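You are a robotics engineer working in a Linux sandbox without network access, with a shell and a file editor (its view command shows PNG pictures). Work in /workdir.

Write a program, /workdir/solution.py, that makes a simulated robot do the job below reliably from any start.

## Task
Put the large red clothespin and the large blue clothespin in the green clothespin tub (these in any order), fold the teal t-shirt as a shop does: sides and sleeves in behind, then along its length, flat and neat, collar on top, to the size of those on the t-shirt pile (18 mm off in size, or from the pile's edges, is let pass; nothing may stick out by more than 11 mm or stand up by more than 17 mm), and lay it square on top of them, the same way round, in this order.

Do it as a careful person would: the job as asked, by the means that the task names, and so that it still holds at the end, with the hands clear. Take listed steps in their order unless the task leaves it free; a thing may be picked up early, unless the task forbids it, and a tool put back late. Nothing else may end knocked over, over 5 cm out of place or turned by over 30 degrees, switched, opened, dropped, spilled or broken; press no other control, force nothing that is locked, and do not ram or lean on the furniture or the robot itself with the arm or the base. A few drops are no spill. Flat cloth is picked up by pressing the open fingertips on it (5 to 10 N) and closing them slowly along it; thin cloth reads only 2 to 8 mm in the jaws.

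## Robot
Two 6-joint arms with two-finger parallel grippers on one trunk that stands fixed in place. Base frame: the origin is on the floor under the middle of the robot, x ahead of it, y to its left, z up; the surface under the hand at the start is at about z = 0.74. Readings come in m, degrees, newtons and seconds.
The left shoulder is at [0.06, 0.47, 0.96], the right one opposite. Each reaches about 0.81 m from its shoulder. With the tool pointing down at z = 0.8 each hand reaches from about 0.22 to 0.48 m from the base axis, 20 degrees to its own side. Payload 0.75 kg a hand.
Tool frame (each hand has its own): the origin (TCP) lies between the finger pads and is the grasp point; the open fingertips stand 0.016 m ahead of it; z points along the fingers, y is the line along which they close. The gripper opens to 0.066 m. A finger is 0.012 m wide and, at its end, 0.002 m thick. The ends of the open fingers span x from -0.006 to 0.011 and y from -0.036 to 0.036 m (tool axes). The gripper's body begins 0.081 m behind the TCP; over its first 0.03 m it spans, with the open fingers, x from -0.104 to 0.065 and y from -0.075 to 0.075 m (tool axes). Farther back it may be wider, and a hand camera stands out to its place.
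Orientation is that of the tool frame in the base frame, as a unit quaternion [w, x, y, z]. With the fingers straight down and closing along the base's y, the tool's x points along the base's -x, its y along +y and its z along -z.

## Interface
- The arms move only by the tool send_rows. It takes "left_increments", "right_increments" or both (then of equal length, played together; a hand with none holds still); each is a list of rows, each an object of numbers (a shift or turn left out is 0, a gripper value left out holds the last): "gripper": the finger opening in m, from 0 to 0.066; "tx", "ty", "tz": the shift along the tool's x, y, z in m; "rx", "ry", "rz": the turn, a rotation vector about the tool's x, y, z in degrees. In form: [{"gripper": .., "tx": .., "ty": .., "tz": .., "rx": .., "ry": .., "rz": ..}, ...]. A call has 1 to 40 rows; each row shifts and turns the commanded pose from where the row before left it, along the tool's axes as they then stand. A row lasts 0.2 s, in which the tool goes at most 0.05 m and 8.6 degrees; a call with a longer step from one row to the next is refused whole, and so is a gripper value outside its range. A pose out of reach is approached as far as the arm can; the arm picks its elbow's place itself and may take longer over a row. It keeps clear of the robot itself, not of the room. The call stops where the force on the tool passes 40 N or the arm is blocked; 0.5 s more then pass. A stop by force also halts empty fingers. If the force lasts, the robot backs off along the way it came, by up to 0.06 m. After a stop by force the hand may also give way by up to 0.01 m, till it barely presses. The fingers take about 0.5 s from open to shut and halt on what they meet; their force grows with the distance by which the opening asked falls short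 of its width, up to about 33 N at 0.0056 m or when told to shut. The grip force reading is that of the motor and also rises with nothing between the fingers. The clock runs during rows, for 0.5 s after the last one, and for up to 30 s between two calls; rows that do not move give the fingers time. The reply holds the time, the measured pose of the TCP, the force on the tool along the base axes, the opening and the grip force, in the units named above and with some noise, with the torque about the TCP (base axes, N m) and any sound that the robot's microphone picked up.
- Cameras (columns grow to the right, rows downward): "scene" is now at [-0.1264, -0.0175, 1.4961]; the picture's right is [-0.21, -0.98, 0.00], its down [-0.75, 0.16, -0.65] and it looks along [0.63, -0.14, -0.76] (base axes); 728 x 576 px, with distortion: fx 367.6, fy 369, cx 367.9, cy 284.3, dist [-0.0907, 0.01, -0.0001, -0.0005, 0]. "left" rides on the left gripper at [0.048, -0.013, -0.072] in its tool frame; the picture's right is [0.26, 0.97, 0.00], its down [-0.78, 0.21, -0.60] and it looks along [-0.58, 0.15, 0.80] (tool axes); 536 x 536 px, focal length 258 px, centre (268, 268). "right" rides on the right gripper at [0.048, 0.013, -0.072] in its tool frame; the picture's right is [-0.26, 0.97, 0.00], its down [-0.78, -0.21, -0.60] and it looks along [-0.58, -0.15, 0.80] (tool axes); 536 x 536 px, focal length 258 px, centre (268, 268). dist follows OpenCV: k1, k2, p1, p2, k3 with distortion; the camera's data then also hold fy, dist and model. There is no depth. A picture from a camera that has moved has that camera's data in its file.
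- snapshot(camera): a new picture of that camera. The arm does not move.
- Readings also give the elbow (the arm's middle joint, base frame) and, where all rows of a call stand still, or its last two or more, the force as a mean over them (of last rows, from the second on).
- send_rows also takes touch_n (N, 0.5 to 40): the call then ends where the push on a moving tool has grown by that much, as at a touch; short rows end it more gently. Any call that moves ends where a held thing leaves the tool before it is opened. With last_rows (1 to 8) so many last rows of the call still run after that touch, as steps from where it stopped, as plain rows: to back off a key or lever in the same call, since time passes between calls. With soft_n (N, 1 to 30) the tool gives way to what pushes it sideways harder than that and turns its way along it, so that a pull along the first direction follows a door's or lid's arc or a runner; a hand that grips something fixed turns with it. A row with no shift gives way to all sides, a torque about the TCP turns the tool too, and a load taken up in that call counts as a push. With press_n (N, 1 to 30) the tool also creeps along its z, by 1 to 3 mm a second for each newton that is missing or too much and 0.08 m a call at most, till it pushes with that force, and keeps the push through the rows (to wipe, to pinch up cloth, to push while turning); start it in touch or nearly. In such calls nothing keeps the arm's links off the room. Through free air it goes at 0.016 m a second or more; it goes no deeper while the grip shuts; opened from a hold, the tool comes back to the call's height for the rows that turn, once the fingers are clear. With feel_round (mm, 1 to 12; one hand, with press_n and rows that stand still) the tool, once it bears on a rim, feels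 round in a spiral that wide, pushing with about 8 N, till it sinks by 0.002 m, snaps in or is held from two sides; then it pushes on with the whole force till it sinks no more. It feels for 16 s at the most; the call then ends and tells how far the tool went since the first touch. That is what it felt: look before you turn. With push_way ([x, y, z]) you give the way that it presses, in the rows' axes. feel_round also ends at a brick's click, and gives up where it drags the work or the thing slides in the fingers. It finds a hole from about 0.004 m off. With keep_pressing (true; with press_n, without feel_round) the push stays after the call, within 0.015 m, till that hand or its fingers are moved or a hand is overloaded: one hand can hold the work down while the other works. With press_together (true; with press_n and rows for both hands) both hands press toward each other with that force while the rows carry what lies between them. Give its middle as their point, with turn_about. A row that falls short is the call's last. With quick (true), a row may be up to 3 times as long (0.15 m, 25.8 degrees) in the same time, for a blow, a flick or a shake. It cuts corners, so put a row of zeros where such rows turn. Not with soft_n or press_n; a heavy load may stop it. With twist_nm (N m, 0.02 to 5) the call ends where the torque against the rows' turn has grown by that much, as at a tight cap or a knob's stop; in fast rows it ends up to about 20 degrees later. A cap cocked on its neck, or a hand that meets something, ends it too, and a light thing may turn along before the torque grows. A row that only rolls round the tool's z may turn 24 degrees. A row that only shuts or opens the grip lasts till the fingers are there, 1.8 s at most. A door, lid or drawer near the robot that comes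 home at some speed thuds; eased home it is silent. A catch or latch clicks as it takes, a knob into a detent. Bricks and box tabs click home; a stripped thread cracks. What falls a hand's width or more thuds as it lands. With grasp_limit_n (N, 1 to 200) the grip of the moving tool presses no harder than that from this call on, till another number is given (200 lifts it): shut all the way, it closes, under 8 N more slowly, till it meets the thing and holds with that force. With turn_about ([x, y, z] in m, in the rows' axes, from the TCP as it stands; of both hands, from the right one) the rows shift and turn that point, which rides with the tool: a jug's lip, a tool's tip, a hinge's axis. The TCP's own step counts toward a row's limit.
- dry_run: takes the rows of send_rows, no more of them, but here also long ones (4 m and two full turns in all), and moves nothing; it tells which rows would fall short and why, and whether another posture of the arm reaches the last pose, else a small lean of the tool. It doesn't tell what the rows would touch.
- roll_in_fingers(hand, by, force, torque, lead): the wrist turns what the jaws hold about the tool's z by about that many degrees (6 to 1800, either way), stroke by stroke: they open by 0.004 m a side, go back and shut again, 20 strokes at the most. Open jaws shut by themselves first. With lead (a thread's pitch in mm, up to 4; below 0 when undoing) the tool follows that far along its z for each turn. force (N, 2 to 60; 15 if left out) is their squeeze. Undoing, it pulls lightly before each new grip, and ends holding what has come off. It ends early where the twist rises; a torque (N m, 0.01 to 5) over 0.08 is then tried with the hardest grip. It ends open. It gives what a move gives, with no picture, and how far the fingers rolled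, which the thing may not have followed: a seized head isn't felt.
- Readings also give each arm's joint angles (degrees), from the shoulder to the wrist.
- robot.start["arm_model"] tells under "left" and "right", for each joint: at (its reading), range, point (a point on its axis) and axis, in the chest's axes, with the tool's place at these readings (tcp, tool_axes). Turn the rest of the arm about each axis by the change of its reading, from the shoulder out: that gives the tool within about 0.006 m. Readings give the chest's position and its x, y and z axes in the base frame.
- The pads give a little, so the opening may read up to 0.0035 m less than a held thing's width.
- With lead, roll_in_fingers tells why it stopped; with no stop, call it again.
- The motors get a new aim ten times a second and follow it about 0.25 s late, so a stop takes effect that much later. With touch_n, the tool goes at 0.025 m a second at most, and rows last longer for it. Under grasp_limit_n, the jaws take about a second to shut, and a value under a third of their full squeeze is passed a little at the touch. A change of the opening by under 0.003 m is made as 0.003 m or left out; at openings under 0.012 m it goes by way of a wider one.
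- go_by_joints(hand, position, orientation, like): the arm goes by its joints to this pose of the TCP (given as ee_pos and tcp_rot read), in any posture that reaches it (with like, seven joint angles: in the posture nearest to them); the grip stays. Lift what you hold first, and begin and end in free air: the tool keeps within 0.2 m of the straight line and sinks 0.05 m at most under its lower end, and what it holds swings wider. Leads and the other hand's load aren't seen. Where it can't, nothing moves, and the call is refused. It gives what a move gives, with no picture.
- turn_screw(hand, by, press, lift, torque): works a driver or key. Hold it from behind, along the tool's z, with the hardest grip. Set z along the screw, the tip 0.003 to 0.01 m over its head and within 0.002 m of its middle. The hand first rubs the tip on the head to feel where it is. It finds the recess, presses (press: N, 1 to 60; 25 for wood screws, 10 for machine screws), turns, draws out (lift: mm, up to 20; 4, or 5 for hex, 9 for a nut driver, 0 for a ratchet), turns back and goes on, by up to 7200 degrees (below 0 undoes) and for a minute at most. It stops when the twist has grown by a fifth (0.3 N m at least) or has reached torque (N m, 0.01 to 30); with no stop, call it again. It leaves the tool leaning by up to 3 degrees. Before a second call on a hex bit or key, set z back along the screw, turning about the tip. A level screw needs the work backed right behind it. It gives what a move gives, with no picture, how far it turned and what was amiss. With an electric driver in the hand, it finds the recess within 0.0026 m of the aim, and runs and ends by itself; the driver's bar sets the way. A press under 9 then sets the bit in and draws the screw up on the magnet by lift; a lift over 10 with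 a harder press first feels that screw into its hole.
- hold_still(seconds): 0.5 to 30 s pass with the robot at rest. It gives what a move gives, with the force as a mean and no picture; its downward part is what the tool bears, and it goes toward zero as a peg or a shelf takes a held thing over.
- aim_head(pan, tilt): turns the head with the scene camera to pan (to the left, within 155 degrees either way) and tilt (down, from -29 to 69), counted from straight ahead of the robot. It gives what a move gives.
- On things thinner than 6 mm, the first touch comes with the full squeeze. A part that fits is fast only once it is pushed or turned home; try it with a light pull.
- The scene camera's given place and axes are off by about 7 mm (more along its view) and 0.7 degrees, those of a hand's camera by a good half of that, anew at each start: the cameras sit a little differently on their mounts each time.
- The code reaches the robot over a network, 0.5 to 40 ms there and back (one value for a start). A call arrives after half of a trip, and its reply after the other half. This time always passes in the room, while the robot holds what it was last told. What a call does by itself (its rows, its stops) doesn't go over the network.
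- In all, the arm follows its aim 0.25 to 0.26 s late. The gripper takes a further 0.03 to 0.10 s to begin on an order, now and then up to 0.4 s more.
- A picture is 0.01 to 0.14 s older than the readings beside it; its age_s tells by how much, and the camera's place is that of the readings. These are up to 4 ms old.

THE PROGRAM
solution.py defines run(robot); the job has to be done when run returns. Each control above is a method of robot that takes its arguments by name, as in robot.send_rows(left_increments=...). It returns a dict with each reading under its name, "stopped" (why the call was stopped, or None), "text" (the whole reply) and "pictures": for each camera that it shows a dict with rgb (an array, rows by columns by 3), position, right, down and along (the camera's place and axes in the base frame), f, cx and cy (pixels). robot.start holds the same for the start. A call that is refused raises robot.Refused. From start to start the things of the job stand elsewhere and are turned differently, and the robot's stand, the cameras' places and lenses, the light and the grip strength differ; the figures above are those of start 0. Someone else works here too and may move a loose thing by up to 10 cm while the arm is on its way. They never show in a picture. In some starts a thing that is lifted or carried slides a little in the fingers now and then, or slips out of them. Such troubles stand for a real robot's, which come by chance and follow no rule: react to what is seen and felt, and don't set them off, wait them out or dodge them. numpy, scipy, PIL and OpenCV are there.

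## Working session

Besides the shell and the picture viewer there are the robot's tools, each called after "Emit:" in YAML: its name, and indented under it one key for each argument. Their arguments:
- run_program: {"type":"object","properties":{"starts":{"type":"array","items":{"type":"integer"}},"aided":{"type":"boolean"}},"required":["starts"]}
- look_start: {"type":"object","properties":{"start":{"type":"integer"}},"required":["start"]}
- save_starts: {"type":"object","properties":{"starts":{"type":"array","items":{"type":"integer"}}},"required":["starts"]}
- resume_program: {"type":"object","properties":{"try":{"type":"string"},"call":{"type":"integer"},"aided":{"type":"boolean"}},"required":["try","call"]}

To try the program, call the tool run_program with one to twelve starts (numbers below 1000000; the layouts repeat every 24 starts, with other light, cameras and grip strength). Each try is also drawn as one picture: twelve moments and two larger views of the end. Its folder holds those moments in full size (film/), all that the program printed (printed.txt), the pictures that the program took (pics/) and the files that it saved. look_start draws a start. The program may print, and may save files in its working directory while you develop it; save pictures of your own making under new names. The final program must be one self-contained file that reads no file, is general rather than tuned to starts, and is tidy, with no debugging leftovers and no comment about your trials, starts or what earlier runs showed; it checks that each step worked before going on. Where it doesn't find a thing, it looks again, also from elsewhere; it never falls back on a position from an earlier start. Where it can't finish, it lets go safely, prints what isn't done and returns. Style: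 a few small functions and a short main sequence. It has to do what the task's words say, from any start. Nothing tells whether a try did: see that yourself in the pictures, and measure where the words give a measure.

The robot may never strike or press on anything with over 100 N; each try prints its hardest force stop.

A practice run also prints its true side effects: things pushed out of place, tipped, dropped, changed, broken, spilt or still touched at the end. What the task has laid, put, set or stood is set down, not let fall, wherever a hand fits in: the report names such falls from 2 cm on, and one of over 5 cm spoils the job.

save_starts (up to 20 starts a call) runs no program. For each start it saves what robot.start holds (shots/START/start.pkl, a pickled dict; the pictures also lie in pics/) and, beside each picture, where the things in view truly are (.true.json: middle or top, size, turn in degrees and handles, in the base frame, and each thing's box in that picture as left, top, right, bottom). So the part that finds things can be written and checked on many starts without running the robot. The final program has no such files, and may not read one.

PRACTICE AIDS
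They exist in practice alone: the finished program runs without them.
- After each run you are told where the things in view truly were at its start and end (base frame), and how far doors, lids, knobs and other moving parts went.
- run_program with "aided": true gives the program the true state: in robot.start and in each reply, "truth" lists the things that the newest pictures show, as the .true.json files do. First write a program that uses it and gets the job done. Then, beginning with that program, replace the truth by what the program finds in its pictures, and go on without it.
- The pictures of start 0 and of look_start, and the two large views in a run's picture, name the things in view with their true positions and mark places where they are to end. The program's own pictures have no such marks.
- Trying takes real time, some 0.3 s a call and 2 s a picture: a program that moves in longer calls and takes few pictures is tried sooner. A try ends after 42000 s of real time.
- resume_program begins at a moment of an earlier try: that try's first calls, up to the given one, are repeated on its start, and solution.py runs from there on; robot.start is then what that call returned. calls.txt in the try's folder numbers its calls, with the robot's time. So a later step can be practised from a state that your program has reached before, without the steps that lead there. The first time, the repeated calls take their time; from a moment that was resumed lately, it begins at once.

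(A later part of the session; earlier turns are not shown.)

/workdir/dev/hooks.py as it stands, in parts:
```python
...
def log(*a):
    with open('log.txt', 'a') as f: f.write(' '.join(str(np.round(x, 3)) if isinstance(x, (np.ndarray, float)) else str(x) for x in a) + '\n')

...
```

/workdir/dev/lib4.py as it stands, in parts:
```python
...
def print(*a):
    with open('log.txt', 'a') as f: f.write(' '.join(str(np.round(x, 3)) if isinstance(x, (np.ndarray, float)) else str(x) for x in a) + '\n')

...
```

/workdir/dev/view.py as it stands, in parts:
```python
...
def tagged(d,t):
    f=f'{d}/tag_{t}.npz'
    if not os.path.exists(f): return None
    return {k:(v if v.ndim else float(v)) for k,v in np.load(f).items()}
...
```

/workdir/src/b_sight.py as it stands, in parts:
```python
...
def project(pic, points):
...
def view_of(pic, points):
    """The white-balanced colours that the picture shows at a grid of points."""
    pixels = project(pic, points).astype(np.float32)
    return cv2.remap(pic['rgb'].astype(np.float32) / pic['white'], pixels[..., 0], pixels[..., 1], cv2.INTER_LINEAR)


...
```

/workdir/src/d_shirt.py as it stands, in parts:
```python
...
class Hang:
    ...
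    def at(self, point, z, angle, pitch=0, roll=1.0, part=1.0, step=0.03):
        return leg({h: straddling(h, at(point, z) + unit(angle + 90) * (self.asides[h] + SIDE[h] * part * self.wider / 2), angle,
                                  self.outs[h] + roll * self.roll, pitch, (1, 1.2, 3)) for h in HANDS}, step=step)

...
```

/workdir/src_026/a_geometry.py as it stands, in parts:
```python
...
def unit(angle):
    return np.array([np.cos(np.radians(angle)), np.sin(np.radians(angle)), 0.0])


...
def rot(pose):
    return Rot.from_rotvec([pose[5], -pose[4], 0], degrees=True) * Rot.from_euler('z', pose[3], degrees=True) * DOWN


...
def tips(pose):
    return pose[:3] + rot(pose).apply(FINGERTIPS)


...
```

View /tmp/m.png

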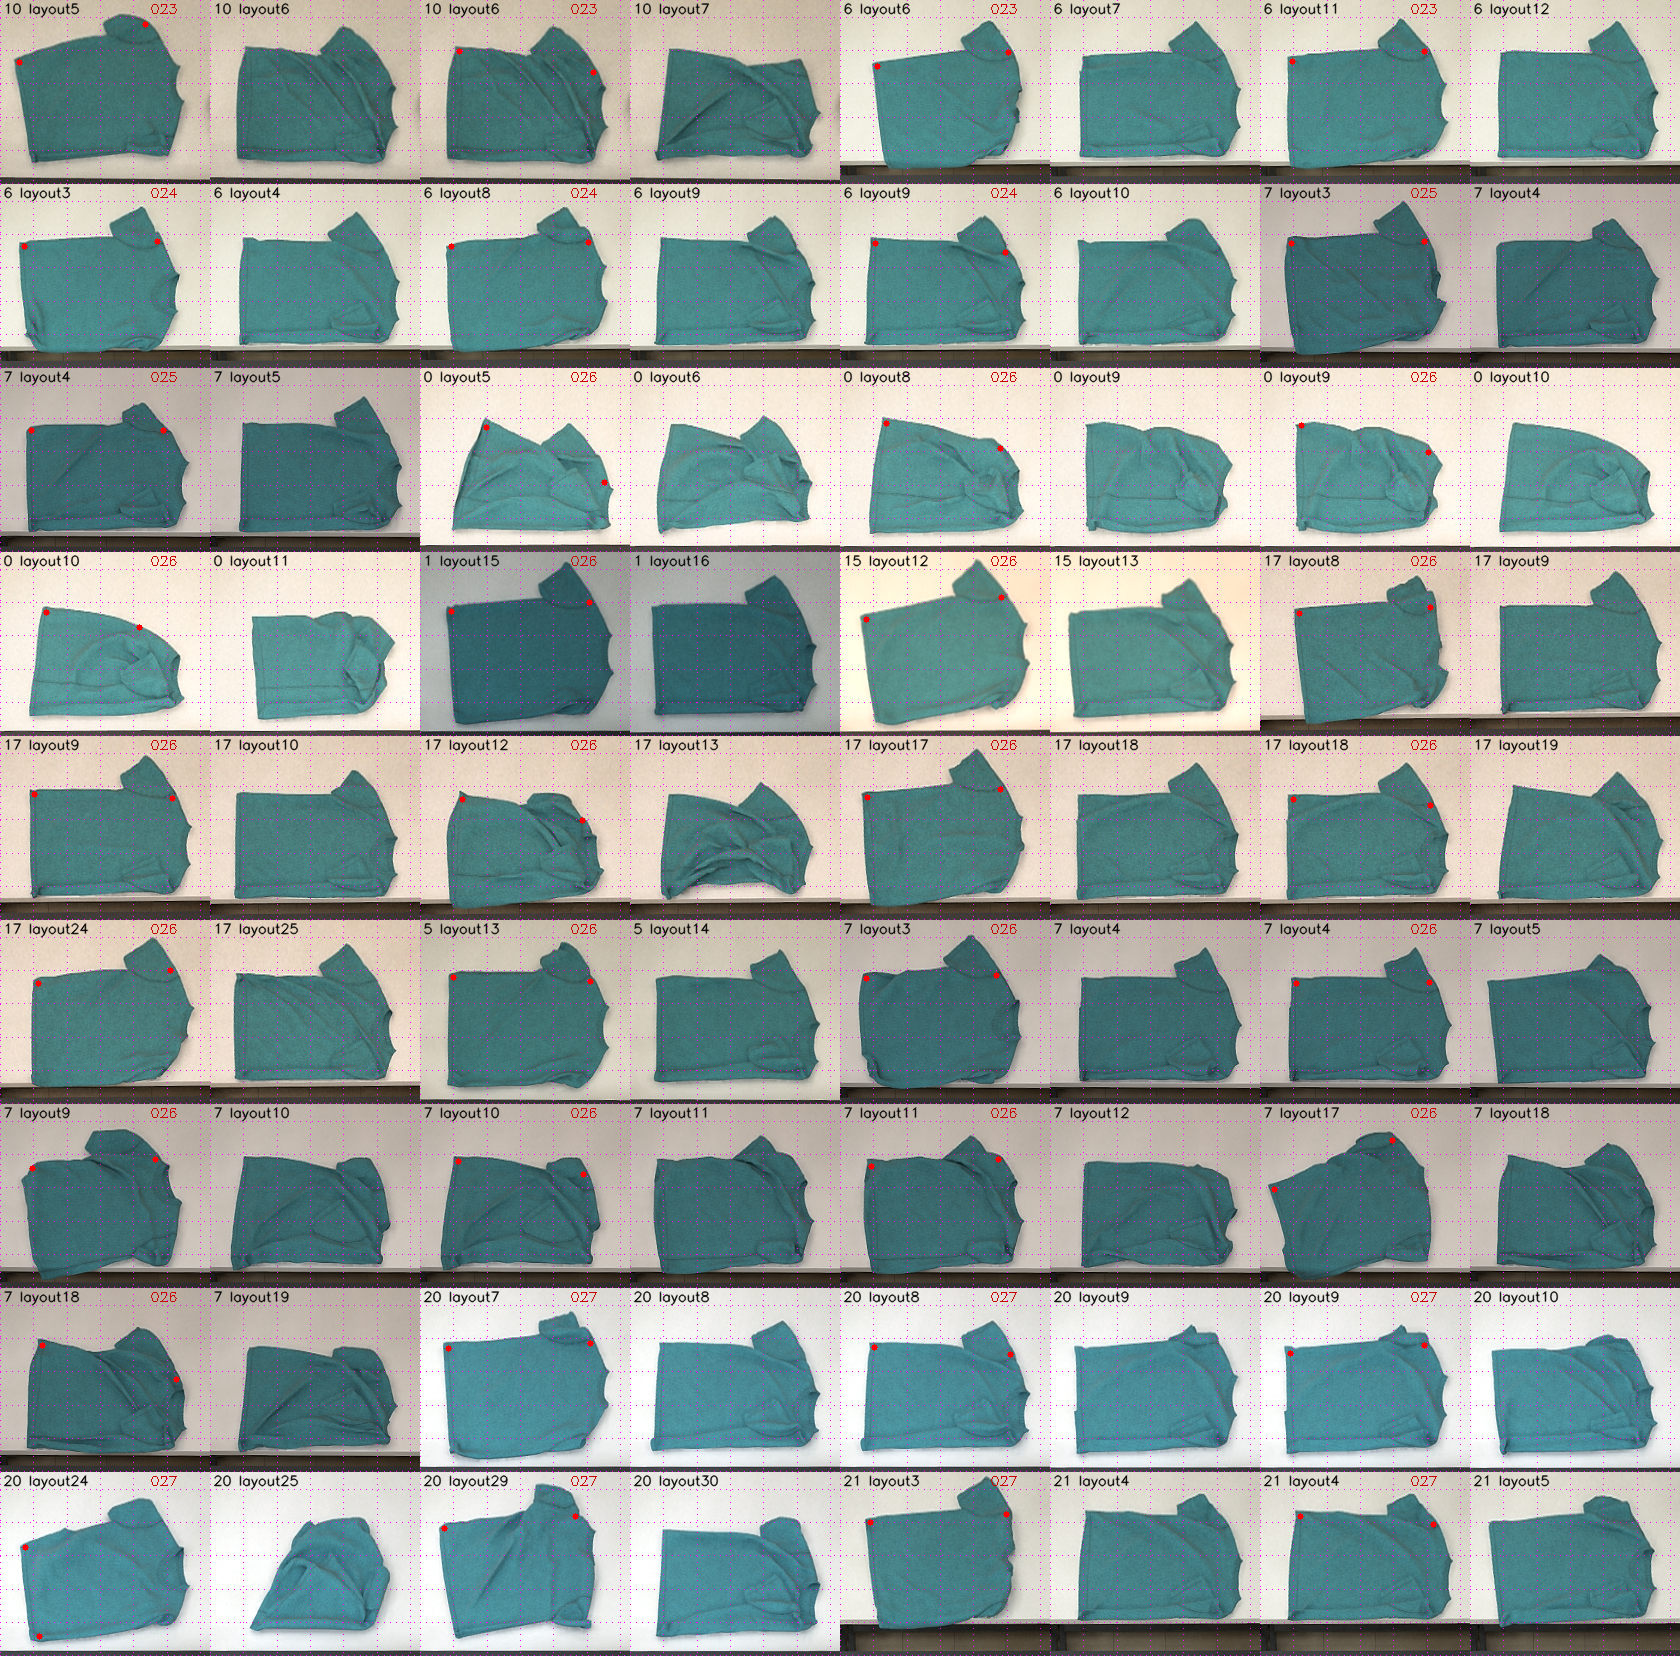

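```bash
cd /workdir && for s in 2 8 9 11 12 13 14 18 19 20 21 22; do echo $s $(grep "edges fold_sides\|edges strip_of\|<< strip_of" runs/027_start$s/log.txt | sed 's/edges fold_sides//'); done; ls runs/027_start2/tag_* | xargs -n1 basename | tr '\n' ' '; COLS=6 python3 dev/view.py 027 all foldontopile0 0.24 0.62 -0.17 0.43 0.002 0.748
```

```text
2 [[-75, 119], [-74, 121]] edges strip_of [[-96, 98], [-98, 97]] << strip_of ['[..]', -77.571, [0.442, 0.129, 0.0]]
8 [[-84, 114], [-80, 116]] edges strip_of [[-98, 96], [-98, 96]] << strip_of ['[..]', -75.926, [0.427, 0.129, 0.0]]
9 [[-93, 111], [-86, 114]] [[-90, 102], [-83, 104]] [[-80, 113], [-75, 116]] edges strip_of [[-96, 95], [-95, 93]] << strip_of ['[..]', -76.167, [0.422, 0.134, 0.0]]
11 [[-77, 124], [-75, 128]] [[-89, 111], [-87, 114]] edges strip_of [[-101, 100], [-101, 100]] << strip_of ['[..]', -77.775, [0.418, 0.124, 0.0]]
12 [[-76, 121], [-73, 125]] edges strip_of [[-98, 96], [-98, 98]] << strip_of ['[..]', -78.026, [0.428, 0.132, 0.0]]
13 [[-77, 118], [-71, 118]] edges strip_of [[-95, 94], [-93, 93]] << strip_of ['[..]', -78.452, [0.426, 0.127, 0.0]]
14 [[-84, 119], [-81, 119]] [[-85, 109], [-82, 110]] edges strip_of [[-97, 98], [-97, 96]] << strip_of ['[..]', -77.888, [0.418, 0.126, 0.0]]
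18 [[-74, 115], [-73, 119]] [[-65, 124], [-64, 129]] [[-60, 133], [-54, 137]] edges strip_of [[-98, 97], [-96, 96]] << strip_of ['[..]', -77.599, [0.444, 0.101, 0.0]]
19 [[-81, 121], [-77, 122]] edges strip_of [[-101, 99], [-99, 99]] << strip_of ['[..]', -77.625, [0.436, 0.131, 0.0]]
20 [[-74, 113], [-66, 117]] [[-94, 133], [-80, 138]] [[-74, 100], [-70, 105]] [[-67, 132], [-61, 138]] edges strip_of [[-101, 103], [-101, 101]] << strip_of ['[..]', -75.587, [0.442, 0.132, 0.0]]
21 [[-78, 115], [-74, 118]] edges strip_of [[-96, 97], [-96, 96]] << strip_of ['[..]', -76.908, [0.483, 0.131, 0.0]]
22 [[-89, 120], [-84, 120]] [[-87, 105], [-83, 107]] [[-80, 114], [-76, 116]] edges strip_of [[-96, 95], [-96, 95]] << strip_of ['[..]', -77.367, [0.441, 0.126, 0.0]]
tag_end0.npz tag_end1.npz tag_find0.npz tag_find1.npz tag_find2.npz tag_find3.npz tag_find4.npz tag_find5.npz tag_find6.npz tag_find7.npz tag_find8.npz tag_foldontopile0.npz tag_foldsides0.npz tag_init0.npz tag_laybyhemL0.npz tag_laybyhemR0.npz tag_laybysideL0.npz tag_laybysideR0.npz tag_layonpile0.npz tag_layonpile1.npz tag_layonpile2.npz tag_layout0.npz tag_layout1.npz tag_layout2.npz tag_layout3.npz tag_overtub0.npz tag_overtub1.npz tag_overtub2.npz tag_overtub3.npz tag_pulled.npz tag_seepile0.npz tag_seepile1.npz tag_seepile2.npz tag_seepile3.npz tag_seepile4.npz tag_seepile5.npz tag_seepile6.npz tag_seepile7.npz tag_sideL.npz tag_sideR.npz tag_spread0.npz tag_spreadL0.npz tag_spreadR0.npz tag_stowpinL0.npz tag_stowpinL1.npz tag_takefarfoldL0.npz tag_takefarfoldR0.npz tag_takemiddleL0.npz tag_takemiddleR0.npz tag_takepinL0.npz tag_takepinL1.npz tag_takepinL2.npz tag_takepinL3.npz tag_taketrailing0.npz tag_taketrailingR0.npz 
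```

View /tmp/m.png

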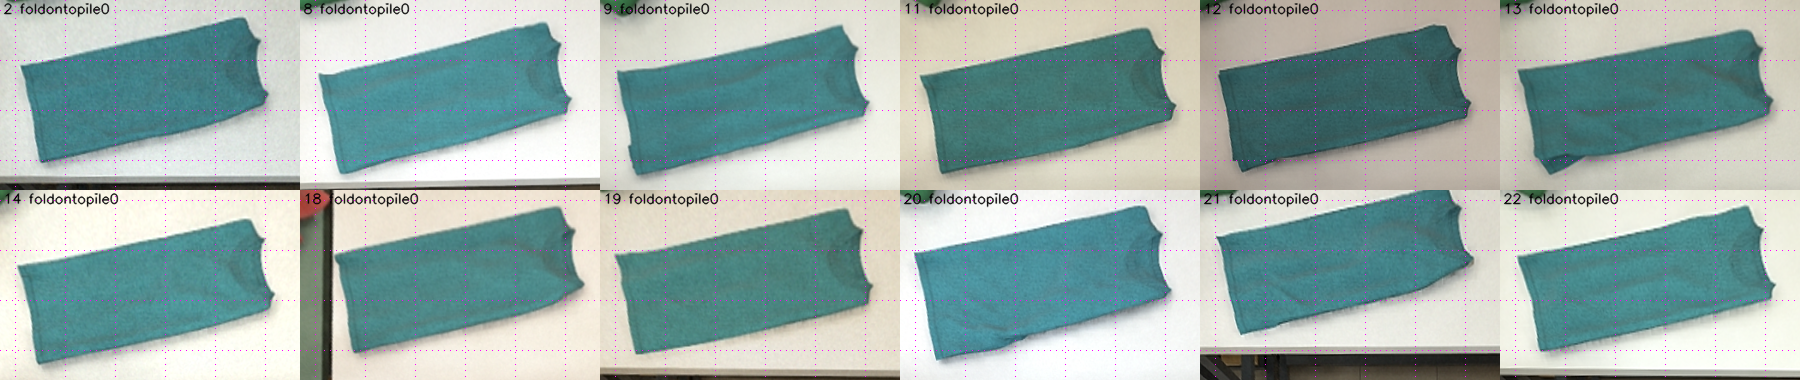

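```bash
cd /workdir && cat > /tmp/q3.py <<'EOF'
import sys,re,glob
run=sys.argv[1]
for s in sorted(int(d.split('start')[-1]) for d in glob.glob(f'/workdir/runs/{run}_start*')):
    L=open(f'/workdir/runs/{run}_start{s}/log.txt').read()
    for m in re.finditer('>> take_middle',L):
        T=L[m.end():]; T=T[:T.index('HANG')+200] if 'HANG' in T else T
        w=re.findall(r'^#\d+ t=\S+ r=\S+ (\w) .*F=(\[.*?\]) w=(\S+)',T,re.M)
        ta=[float(x) for x in re.findall('tips_aside (\S+)',T)]
        print(s,'du',round((ta[0]-ta[1])*500,1),' '.join(f'{h}{float(x)*1000:.1f}' for h,F,x in w[2:10]),[F for h,F,x in w[2:4]],re.search('HANG (.*)',T)[1][11:100] if 'HANG' in T else '')
EOF
python3 /tmp/q3.py 027; COLS=6 RES=0.0013 python3 dev/pk.py 027 9,12,14,13,18,22,2,8,11,19,20,21 layonpile0,pulled,end0
```

```text
2 du 0.0 l6.5 r6.3 l6.1 r5.3 l6.1 r5.0 l6.1 r5.0 ['[-1.6, 0.5, 9.5]', '[0.8, -0.7, 8.6]'] {'left': 0.053, 'right': -0.049}, 'outs': {'left': 17.0, 'right': 46.767}, 'roll': 22, 'w
8 du -6.5 l7.6 r5.9 l7.0 r4.6 l7.0 r4.3 l6.7 r4.3 ['[3.7, -2.5, 15.6]', '[-2.5, -10.0, 9.9]'] {'left': 0.051, 'right': -0.046}, 'outs': {'left': 23.0, 'right': 38.0}, 'roll': 22, 'wid
9 du -1.0 l6.0 r8.0 l5.2 r7.6 l5.0 r7.6 l5.0 r7.6 ['[5.0, -2.8, 14.6]', '[4.0, 10.0, 3.8]'] {'left': 0.053, 'right': -0.048}, 'outs': {'left': 26.0, 'right': 40.811}, 'roll': 22, 'w
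11 du 8.5 l7.7 r7.7 l6.5 r6.7 l6.5 r6.2 l6.5 r6.2 ['[2.6, -2.1, 22.0]', '[-2.4, -8.1, 6.6]'] {'left': 0.05, 'right': -0.045}, 'outs': {'left': 23.0, 'right': 38.0}, 'roll': 22, 'wide
12 du 4.5 l6.4 r5.8 l4.9 r4.6 l4.9 r4.3 l4.9 r4.3 ['[-4.9, 3.8, 9.8]', '[-0.4, 0.2, 6.5]'] {'left': 0.05, 'right': -0.05}, 'outs': {'left': 23.0, 'right': 37.57}, 'roll': 22, 'wide
13 du 9.5 l6.5 r8.2 l5.5 r7.1 l5.5 r6.9 l5.5 r7.1 ['[-1.5, 3.1, 18.0]', '[-1.5, -7.7, 8.2]'] {'left': 0.055, 'right': -0.048}, 'outs': {'left': 20.0, 'right': 40.811}, 'roll': 22, 'w
14 du -4.5 l5.7 r6.6 l5.4 r4.2 l5.4 r4.2 l5.4 r4.2 ['[-8.2, 5.5, 12.4]', '[0.2, -5.3, 10.8]'] {'left': 0.05, 'right': -0.044}, 'outs': {'left': 23.0, 'right': 38.0}, 'roll': 22, 'wide
18 du -1.0 l7.0 r6.1 l6.5 r4.9 l6.5 r4.7 l6.5 r4.7 ['[-6.9, 5.6, 15.4]', '[2.6, 6.5, 7.5]'] {'left': 0.065, 'right': -0.059}, 'outs': {'left': 8.0, 'right': 38.0}, 'roll': 22, 'wide
19 du 2.5 l6.8 r4.2 r65.9 r7.0 l6.5 r6.7 l6.3 r6.7 ['[-7.8, 6.1, 11.5]', '[1.8, 2.9, 6.1]'] {'left': 0.051, 'right': -0.046}, 'outs': {'left': 20.0, 'right': 37.57}, 'roll': 22, 'wi
20 du 6.0 l6.2 r6.2 l5.4 r4.9 l5.1 r4.6 l5.1 r4.6 ['[-6.2, 4.0, 14.0]', '[-1.1, -7.3, 9.5]'] {'left': 0.049, 'right': -0.045}, 'outs': {'left': 17.0, 'right': 43.79}, 'roll': 22, 'wi
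21 du 5.5 l5.7 r4.3 r65.6 r8.6 l4.6 r4.9 l4.3 r4.9 ['[-7.1, 5.1, 13.7]', '[-4.2, -10.1, 9.1]'] {'left': 0.06, 'right': -0.056}, 'outs': {'left': 8.0, 'right': 46.249}, 'roll': 22, 'wid
22 du 13.5 l6.2 r6.7 l5.9 r6.4 l5.0 r6.2 l5.0 r6.2 ['[-7.4, 5.8, 15.5]', '[0.0, -1.7, 6.0]'] {'left': 0.049, 'right': -0.052}, 'outs': {'left': 17.0, 'right': 43.79}, 'roll': 22, 'wi/tmp/q3.py:8: SyntaxWarning: invalid escape sequence '\S'
  ta=[float(x) for x in re.findall('tips_aside (\S+)',T)]
```

View /tmp/m.png

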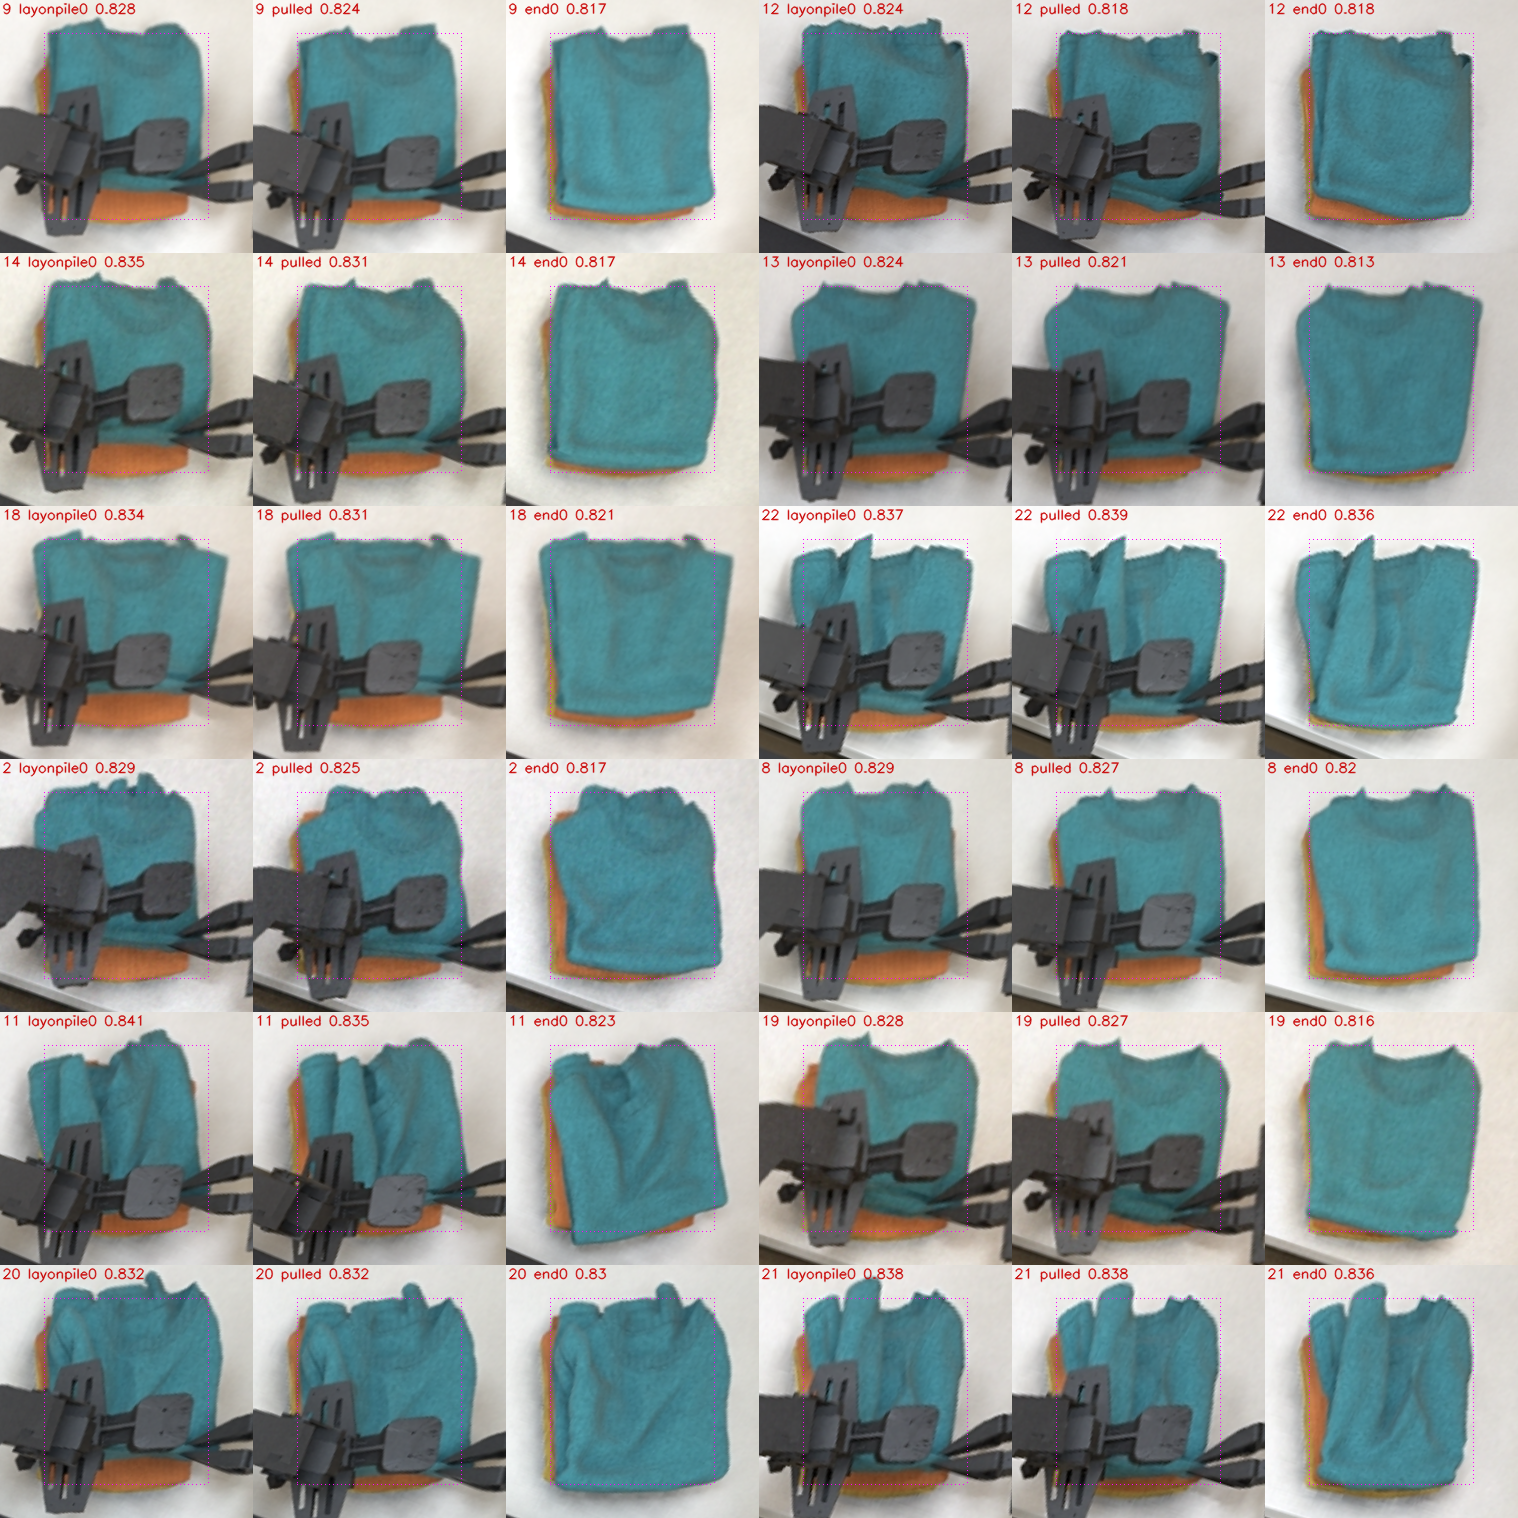

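```bash
cd /workdir && cat > /tmp/q4.py <<'EOF'
import sys,re,glob; sys.path[:0]=['/workdir','/workdir/dev']
import numpy as np, solution as S, cv2
from view import tagged
run=sys.argv[1]; ims=[]
for s in sorted(int(d.split('start')[-1]) for d in glob.glob(f'/workdir/runs/{run}_start*')):
    d=f'/workdir/runs/{run}_start{s}'; L=open(d+'/log.txt').read()
    m=list(re.finditer(r'>> take_middle (.*)',L))[-1]; a,c=eval(m[1]); u,v=S.unit(a),S.unit(a+90)
    T=L[m.end():]; ta=[float(x) for x in re.findall(r'tips_aside (\S+)',T)]
    R=re.findall(r'^#\d+ t=\S+ r=\S+ (\w) \[(.*?)\] \[(.*?)\] err=\[(.*?)\]',T,re.M)
    out=[]
    for h,p,q,e in R[:4]:
        pose=np.r_[np.array(p.split(),float),np.array(q.split(),float)]; e=np.array(e.split(),float)
        out.append(((S.tips(pose)-c)@u*1000,e@u))
    o=np.array(out)
    print(s,'seen',ta[:2],'du hover %.1f  nip %.1f (aim %.1f)  mean u %.1f'%(o[0,0]-o[1,0],o[2,0]-o[3,0],o[2,0]-o[3,0]-o[2,1]+o[3,1],o[2:,0].mean()))
    pc,yaw=eval(re.findall(r'<< box (.*)',L[:m.start()])[-1]); top=re.search(r'snap scene end1 .*top=(\S+)',L)[1]
    for t in ('sideL','sideR'):
        p=tagged(d,t); g=np.stack(np.meshgrid(np.arange(0.86,0.73,-0.00075),np.arange(-0.17,0.17,0.00075),indexing='ij'),-1)
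        im=np.clip(S.view_of(p,S.at(pc,0)+g[...,:1]*S.UP+g[...,1:]*S.unit(yaw))*250,0,255).astype(np.uint8)[:,:,::-1].copy()
        for z in (0.8,0.82): im[int((0.86-z)/0.00075),::5]=(255,0,255)
        cv2.putText(im,f'{s} {t} {top} cam z {p["position"][2]:.3f}',(2,13),0,0.45,(0,0,255),1); ims.append(im)
cv2.imwrite('/tmp/m.png',np.vstack([np.hstack(ims[k:k+4]) for k in range(0,len(ims),4)]))
EOF
python3 /tmp/q4.py 027
```

```text
2 seen [-0.002, -0.002] du hover -3.4  nip 2.0 (aim -7.9)  mean u 0.2
8 seen [-0.007, 0.006] du hover -1.3  nip 10.5 (aim -1.6)  mean u 1.8
9 seen [0.001, 0.003] du hover -4.4  nip 4.2 (aim -5.7)  mean u 2.6
11 seen [0.012, -0.005] du hover 1.3  nip -4.6 (aim -18.4)  mean u 5.7
12 seen [0.006, -0.003] du hover -4.0  nip -6.3 (aim -12.8)  mean u 0.4
13 seen [0.005, -0.014] du hover -0.1  nip -8.7 (aim -18.5)  mean u -0.7
14 seen [-0.011, -0.002] du hover -0.3  nip 4.0 (aim -6.3)  mean u -0.1
18 seen [-0.002, 0.0] du hover -2.4  nip 3.0 (aim -7.1)  mean u 1.9
19 seen [0.001, -0.004] du hover -1.6  nip -2.1 (aim -9.5)  mean u 1.0
20 seen [0.006, -0.006] du hover -3.0  nip -6.4 (aim -13.1)  mean u 2.6
21 seen [0.008, -0.003] du hover -0.9  nip -2.9 (aim -13.5)  mean u 0.2
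22 seen [0.012, -0.015] du hover 0.9  nip -11.3 (aim -23.7)  mean u 1.2
```

View /tmp/m.png

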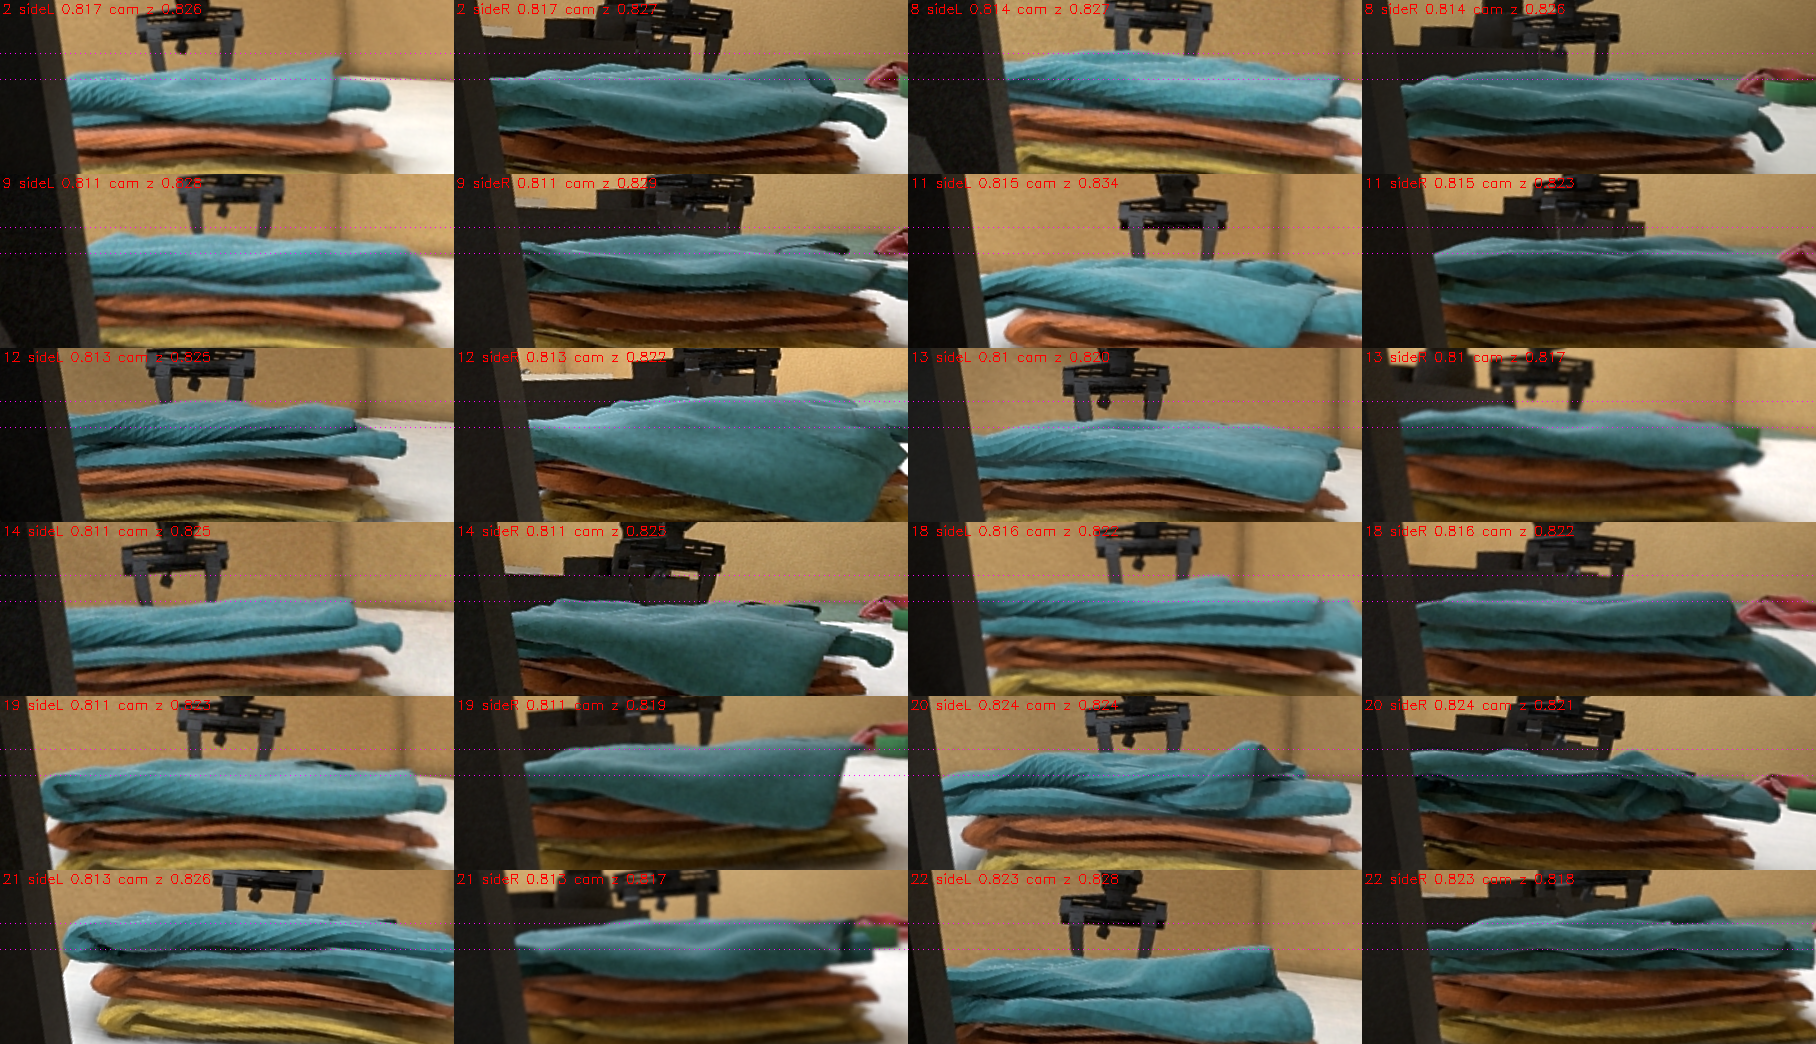

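```bash
cd /workdir && cat > /tmp/q5.py <<'EOF'
import sys,re,glob; sys.path[:0]=['/workdir','/workdir/dev']
import numpy as np, solution as S, cv2
from view import tagged
run=sys.argv[1]; ims=[]
for s in sorted(int(d.split('start')[-1]) for d in glob.glob(f'/workdir/runs/{run}_start*')):
    d=f'/workdir/runs/{run}_start{s}'; L=open(d+'/log.txt').read()
    if 'snap scene pulled' not in L: continue
    i=L.index('snap scene pulled'); pc,yaw=eval(re.findall(r'<< box (.*)',L[:i])[-1]); F=np.array([S.unit(yaw),S.unit(yaw+90),S.UP])
    R=re.findall(r'^#\d+ t=\S+ r=\S+ (\w) \[(.*?)\] \[(.*?)\] err=\[(.*?)\]',L[:i],re.M)[-2:]
    p=tagged(d,'pulled'); im=cv2.resize(p['rgb'],None,fx=4,fy=4,interpolation=cv2.INTER_CUBIC)[:,:,::-1].copy(); T=[]
    for h,a,q,e in R:
        pose=np.r_[np.array(a.split(),float),np.array(q.split(),float)]; t=S.tips(pose); T.append((F@(t-S.at(pc,0.781))*1000).round().astype(int).tolist()+[(S.rot(pose).apply([0,1,0])@F.T).round(2).tolist()])
        for z in np.arange(0.016,-0.09,-0.016):
            cv2.circle(im,tuple((S.project(p,pose[:3]+S.rot(pose).apply([0.002,0,z]))*4+1.5).astype(int)),2,(0,0,255),-1)
    c=(S.project(p,S.at(pc,0.8)-S.unit(yaw)*0.05)*4).astype(int); im=im[c[1]-150:c[1]+170,c[0]-230:c[0]+230].copy(); cv2.putText(im,str(s),(3,15),0,0.6,(0,0,255),2); ims.append(im)
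    print(s,T,re.search(r'PACKET end1.*(near.*?\])',L)[1])
while len(ims)%4: ims.append(ims[0]*0)
cv2.imwrite('/tmp/m.png',np.vstack([np.hstack(ims[k:k+4]) for k in range(0,len(ims),4)]))
EOF
python3 /tmp/q5.py 027
```

```text
2 [[-101, 39, 28, [0.97, -0.0, 0.25]], [-102, -70, 27, [-0.99, -0.02, -0.15]]] near [-107 -116 -121 -120 -116]
8 [[-92, 40, 26, [0.97, 0.01, 0.25]], [-97, -65, 25, [-0.98, -0.01, -0.2]]] near [-114 -117 -121 -115 -110]
9 [[-97, 59, 24, [0.97, -0.0, 0.26]], [-99, -52, 23, [-0.98, -0.01, -0.19]]] near [-113 -116 -118 -113 -108]
11 [[-83, 41, 24, [0.97, 0.01, 0.26]], [-91, -64, 28, [-0.98, -0.02, -0.2]]] near [-140 -139 -131 -113 -104]
12 [[-98, 56, 19, [0.97, -0.0, 0.22]], [-103, -54, 26, [-0.98, -0.0, -0.2]]] near [-100 -105 -123 -126 -124]
13 [[-84, 64, 16, [0.96, -0.01, 0.27]], [-91, -50, 28, [-0.98, -0.01, -0.21]]] near [-125 -127 -125 -119 -113]
14 [[-94, 57, 24, [0.96, -0.0, 0.27]], [-98, -44, 28, [-0.98, -0.02, -0.21]]] near [-113 -117 -125 -125 -122]
18 [[-86, 70, 24, [0.97, 0.01, 0.25]], [-90, -64, 27, [-0.98, -0.01, -0.2]]] near [-109 -111 -112 -108 -104]
19 [[-91, 65, 23, [0.97, 0.0, 0.25]], [-97, -40, 28, [-0.98, 0.0, -0.2]]] near [-111 -119 -138 -138 -133]
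20 [[-105, 53, 26, [0.97, 0.02, 0.25]], [-108, -49, 27, [-0.99, -0.02, -0.15]]] near [-134 -136 -135 -130 -126]
21 [[-94, 67, 26, [0.95, -0.0, 0.3]], [-97, -59, 24, [-0.97, -0.0, -0.24]]] near [-125 -130 -133 -130 -122]
22 [[-92, 54, 28, [0.97, -0.0, 0.25]], [-92, -58, 25, [-0.98, -0.0, -0.18]]] near [-125 -130 -133 -129 -123]
```

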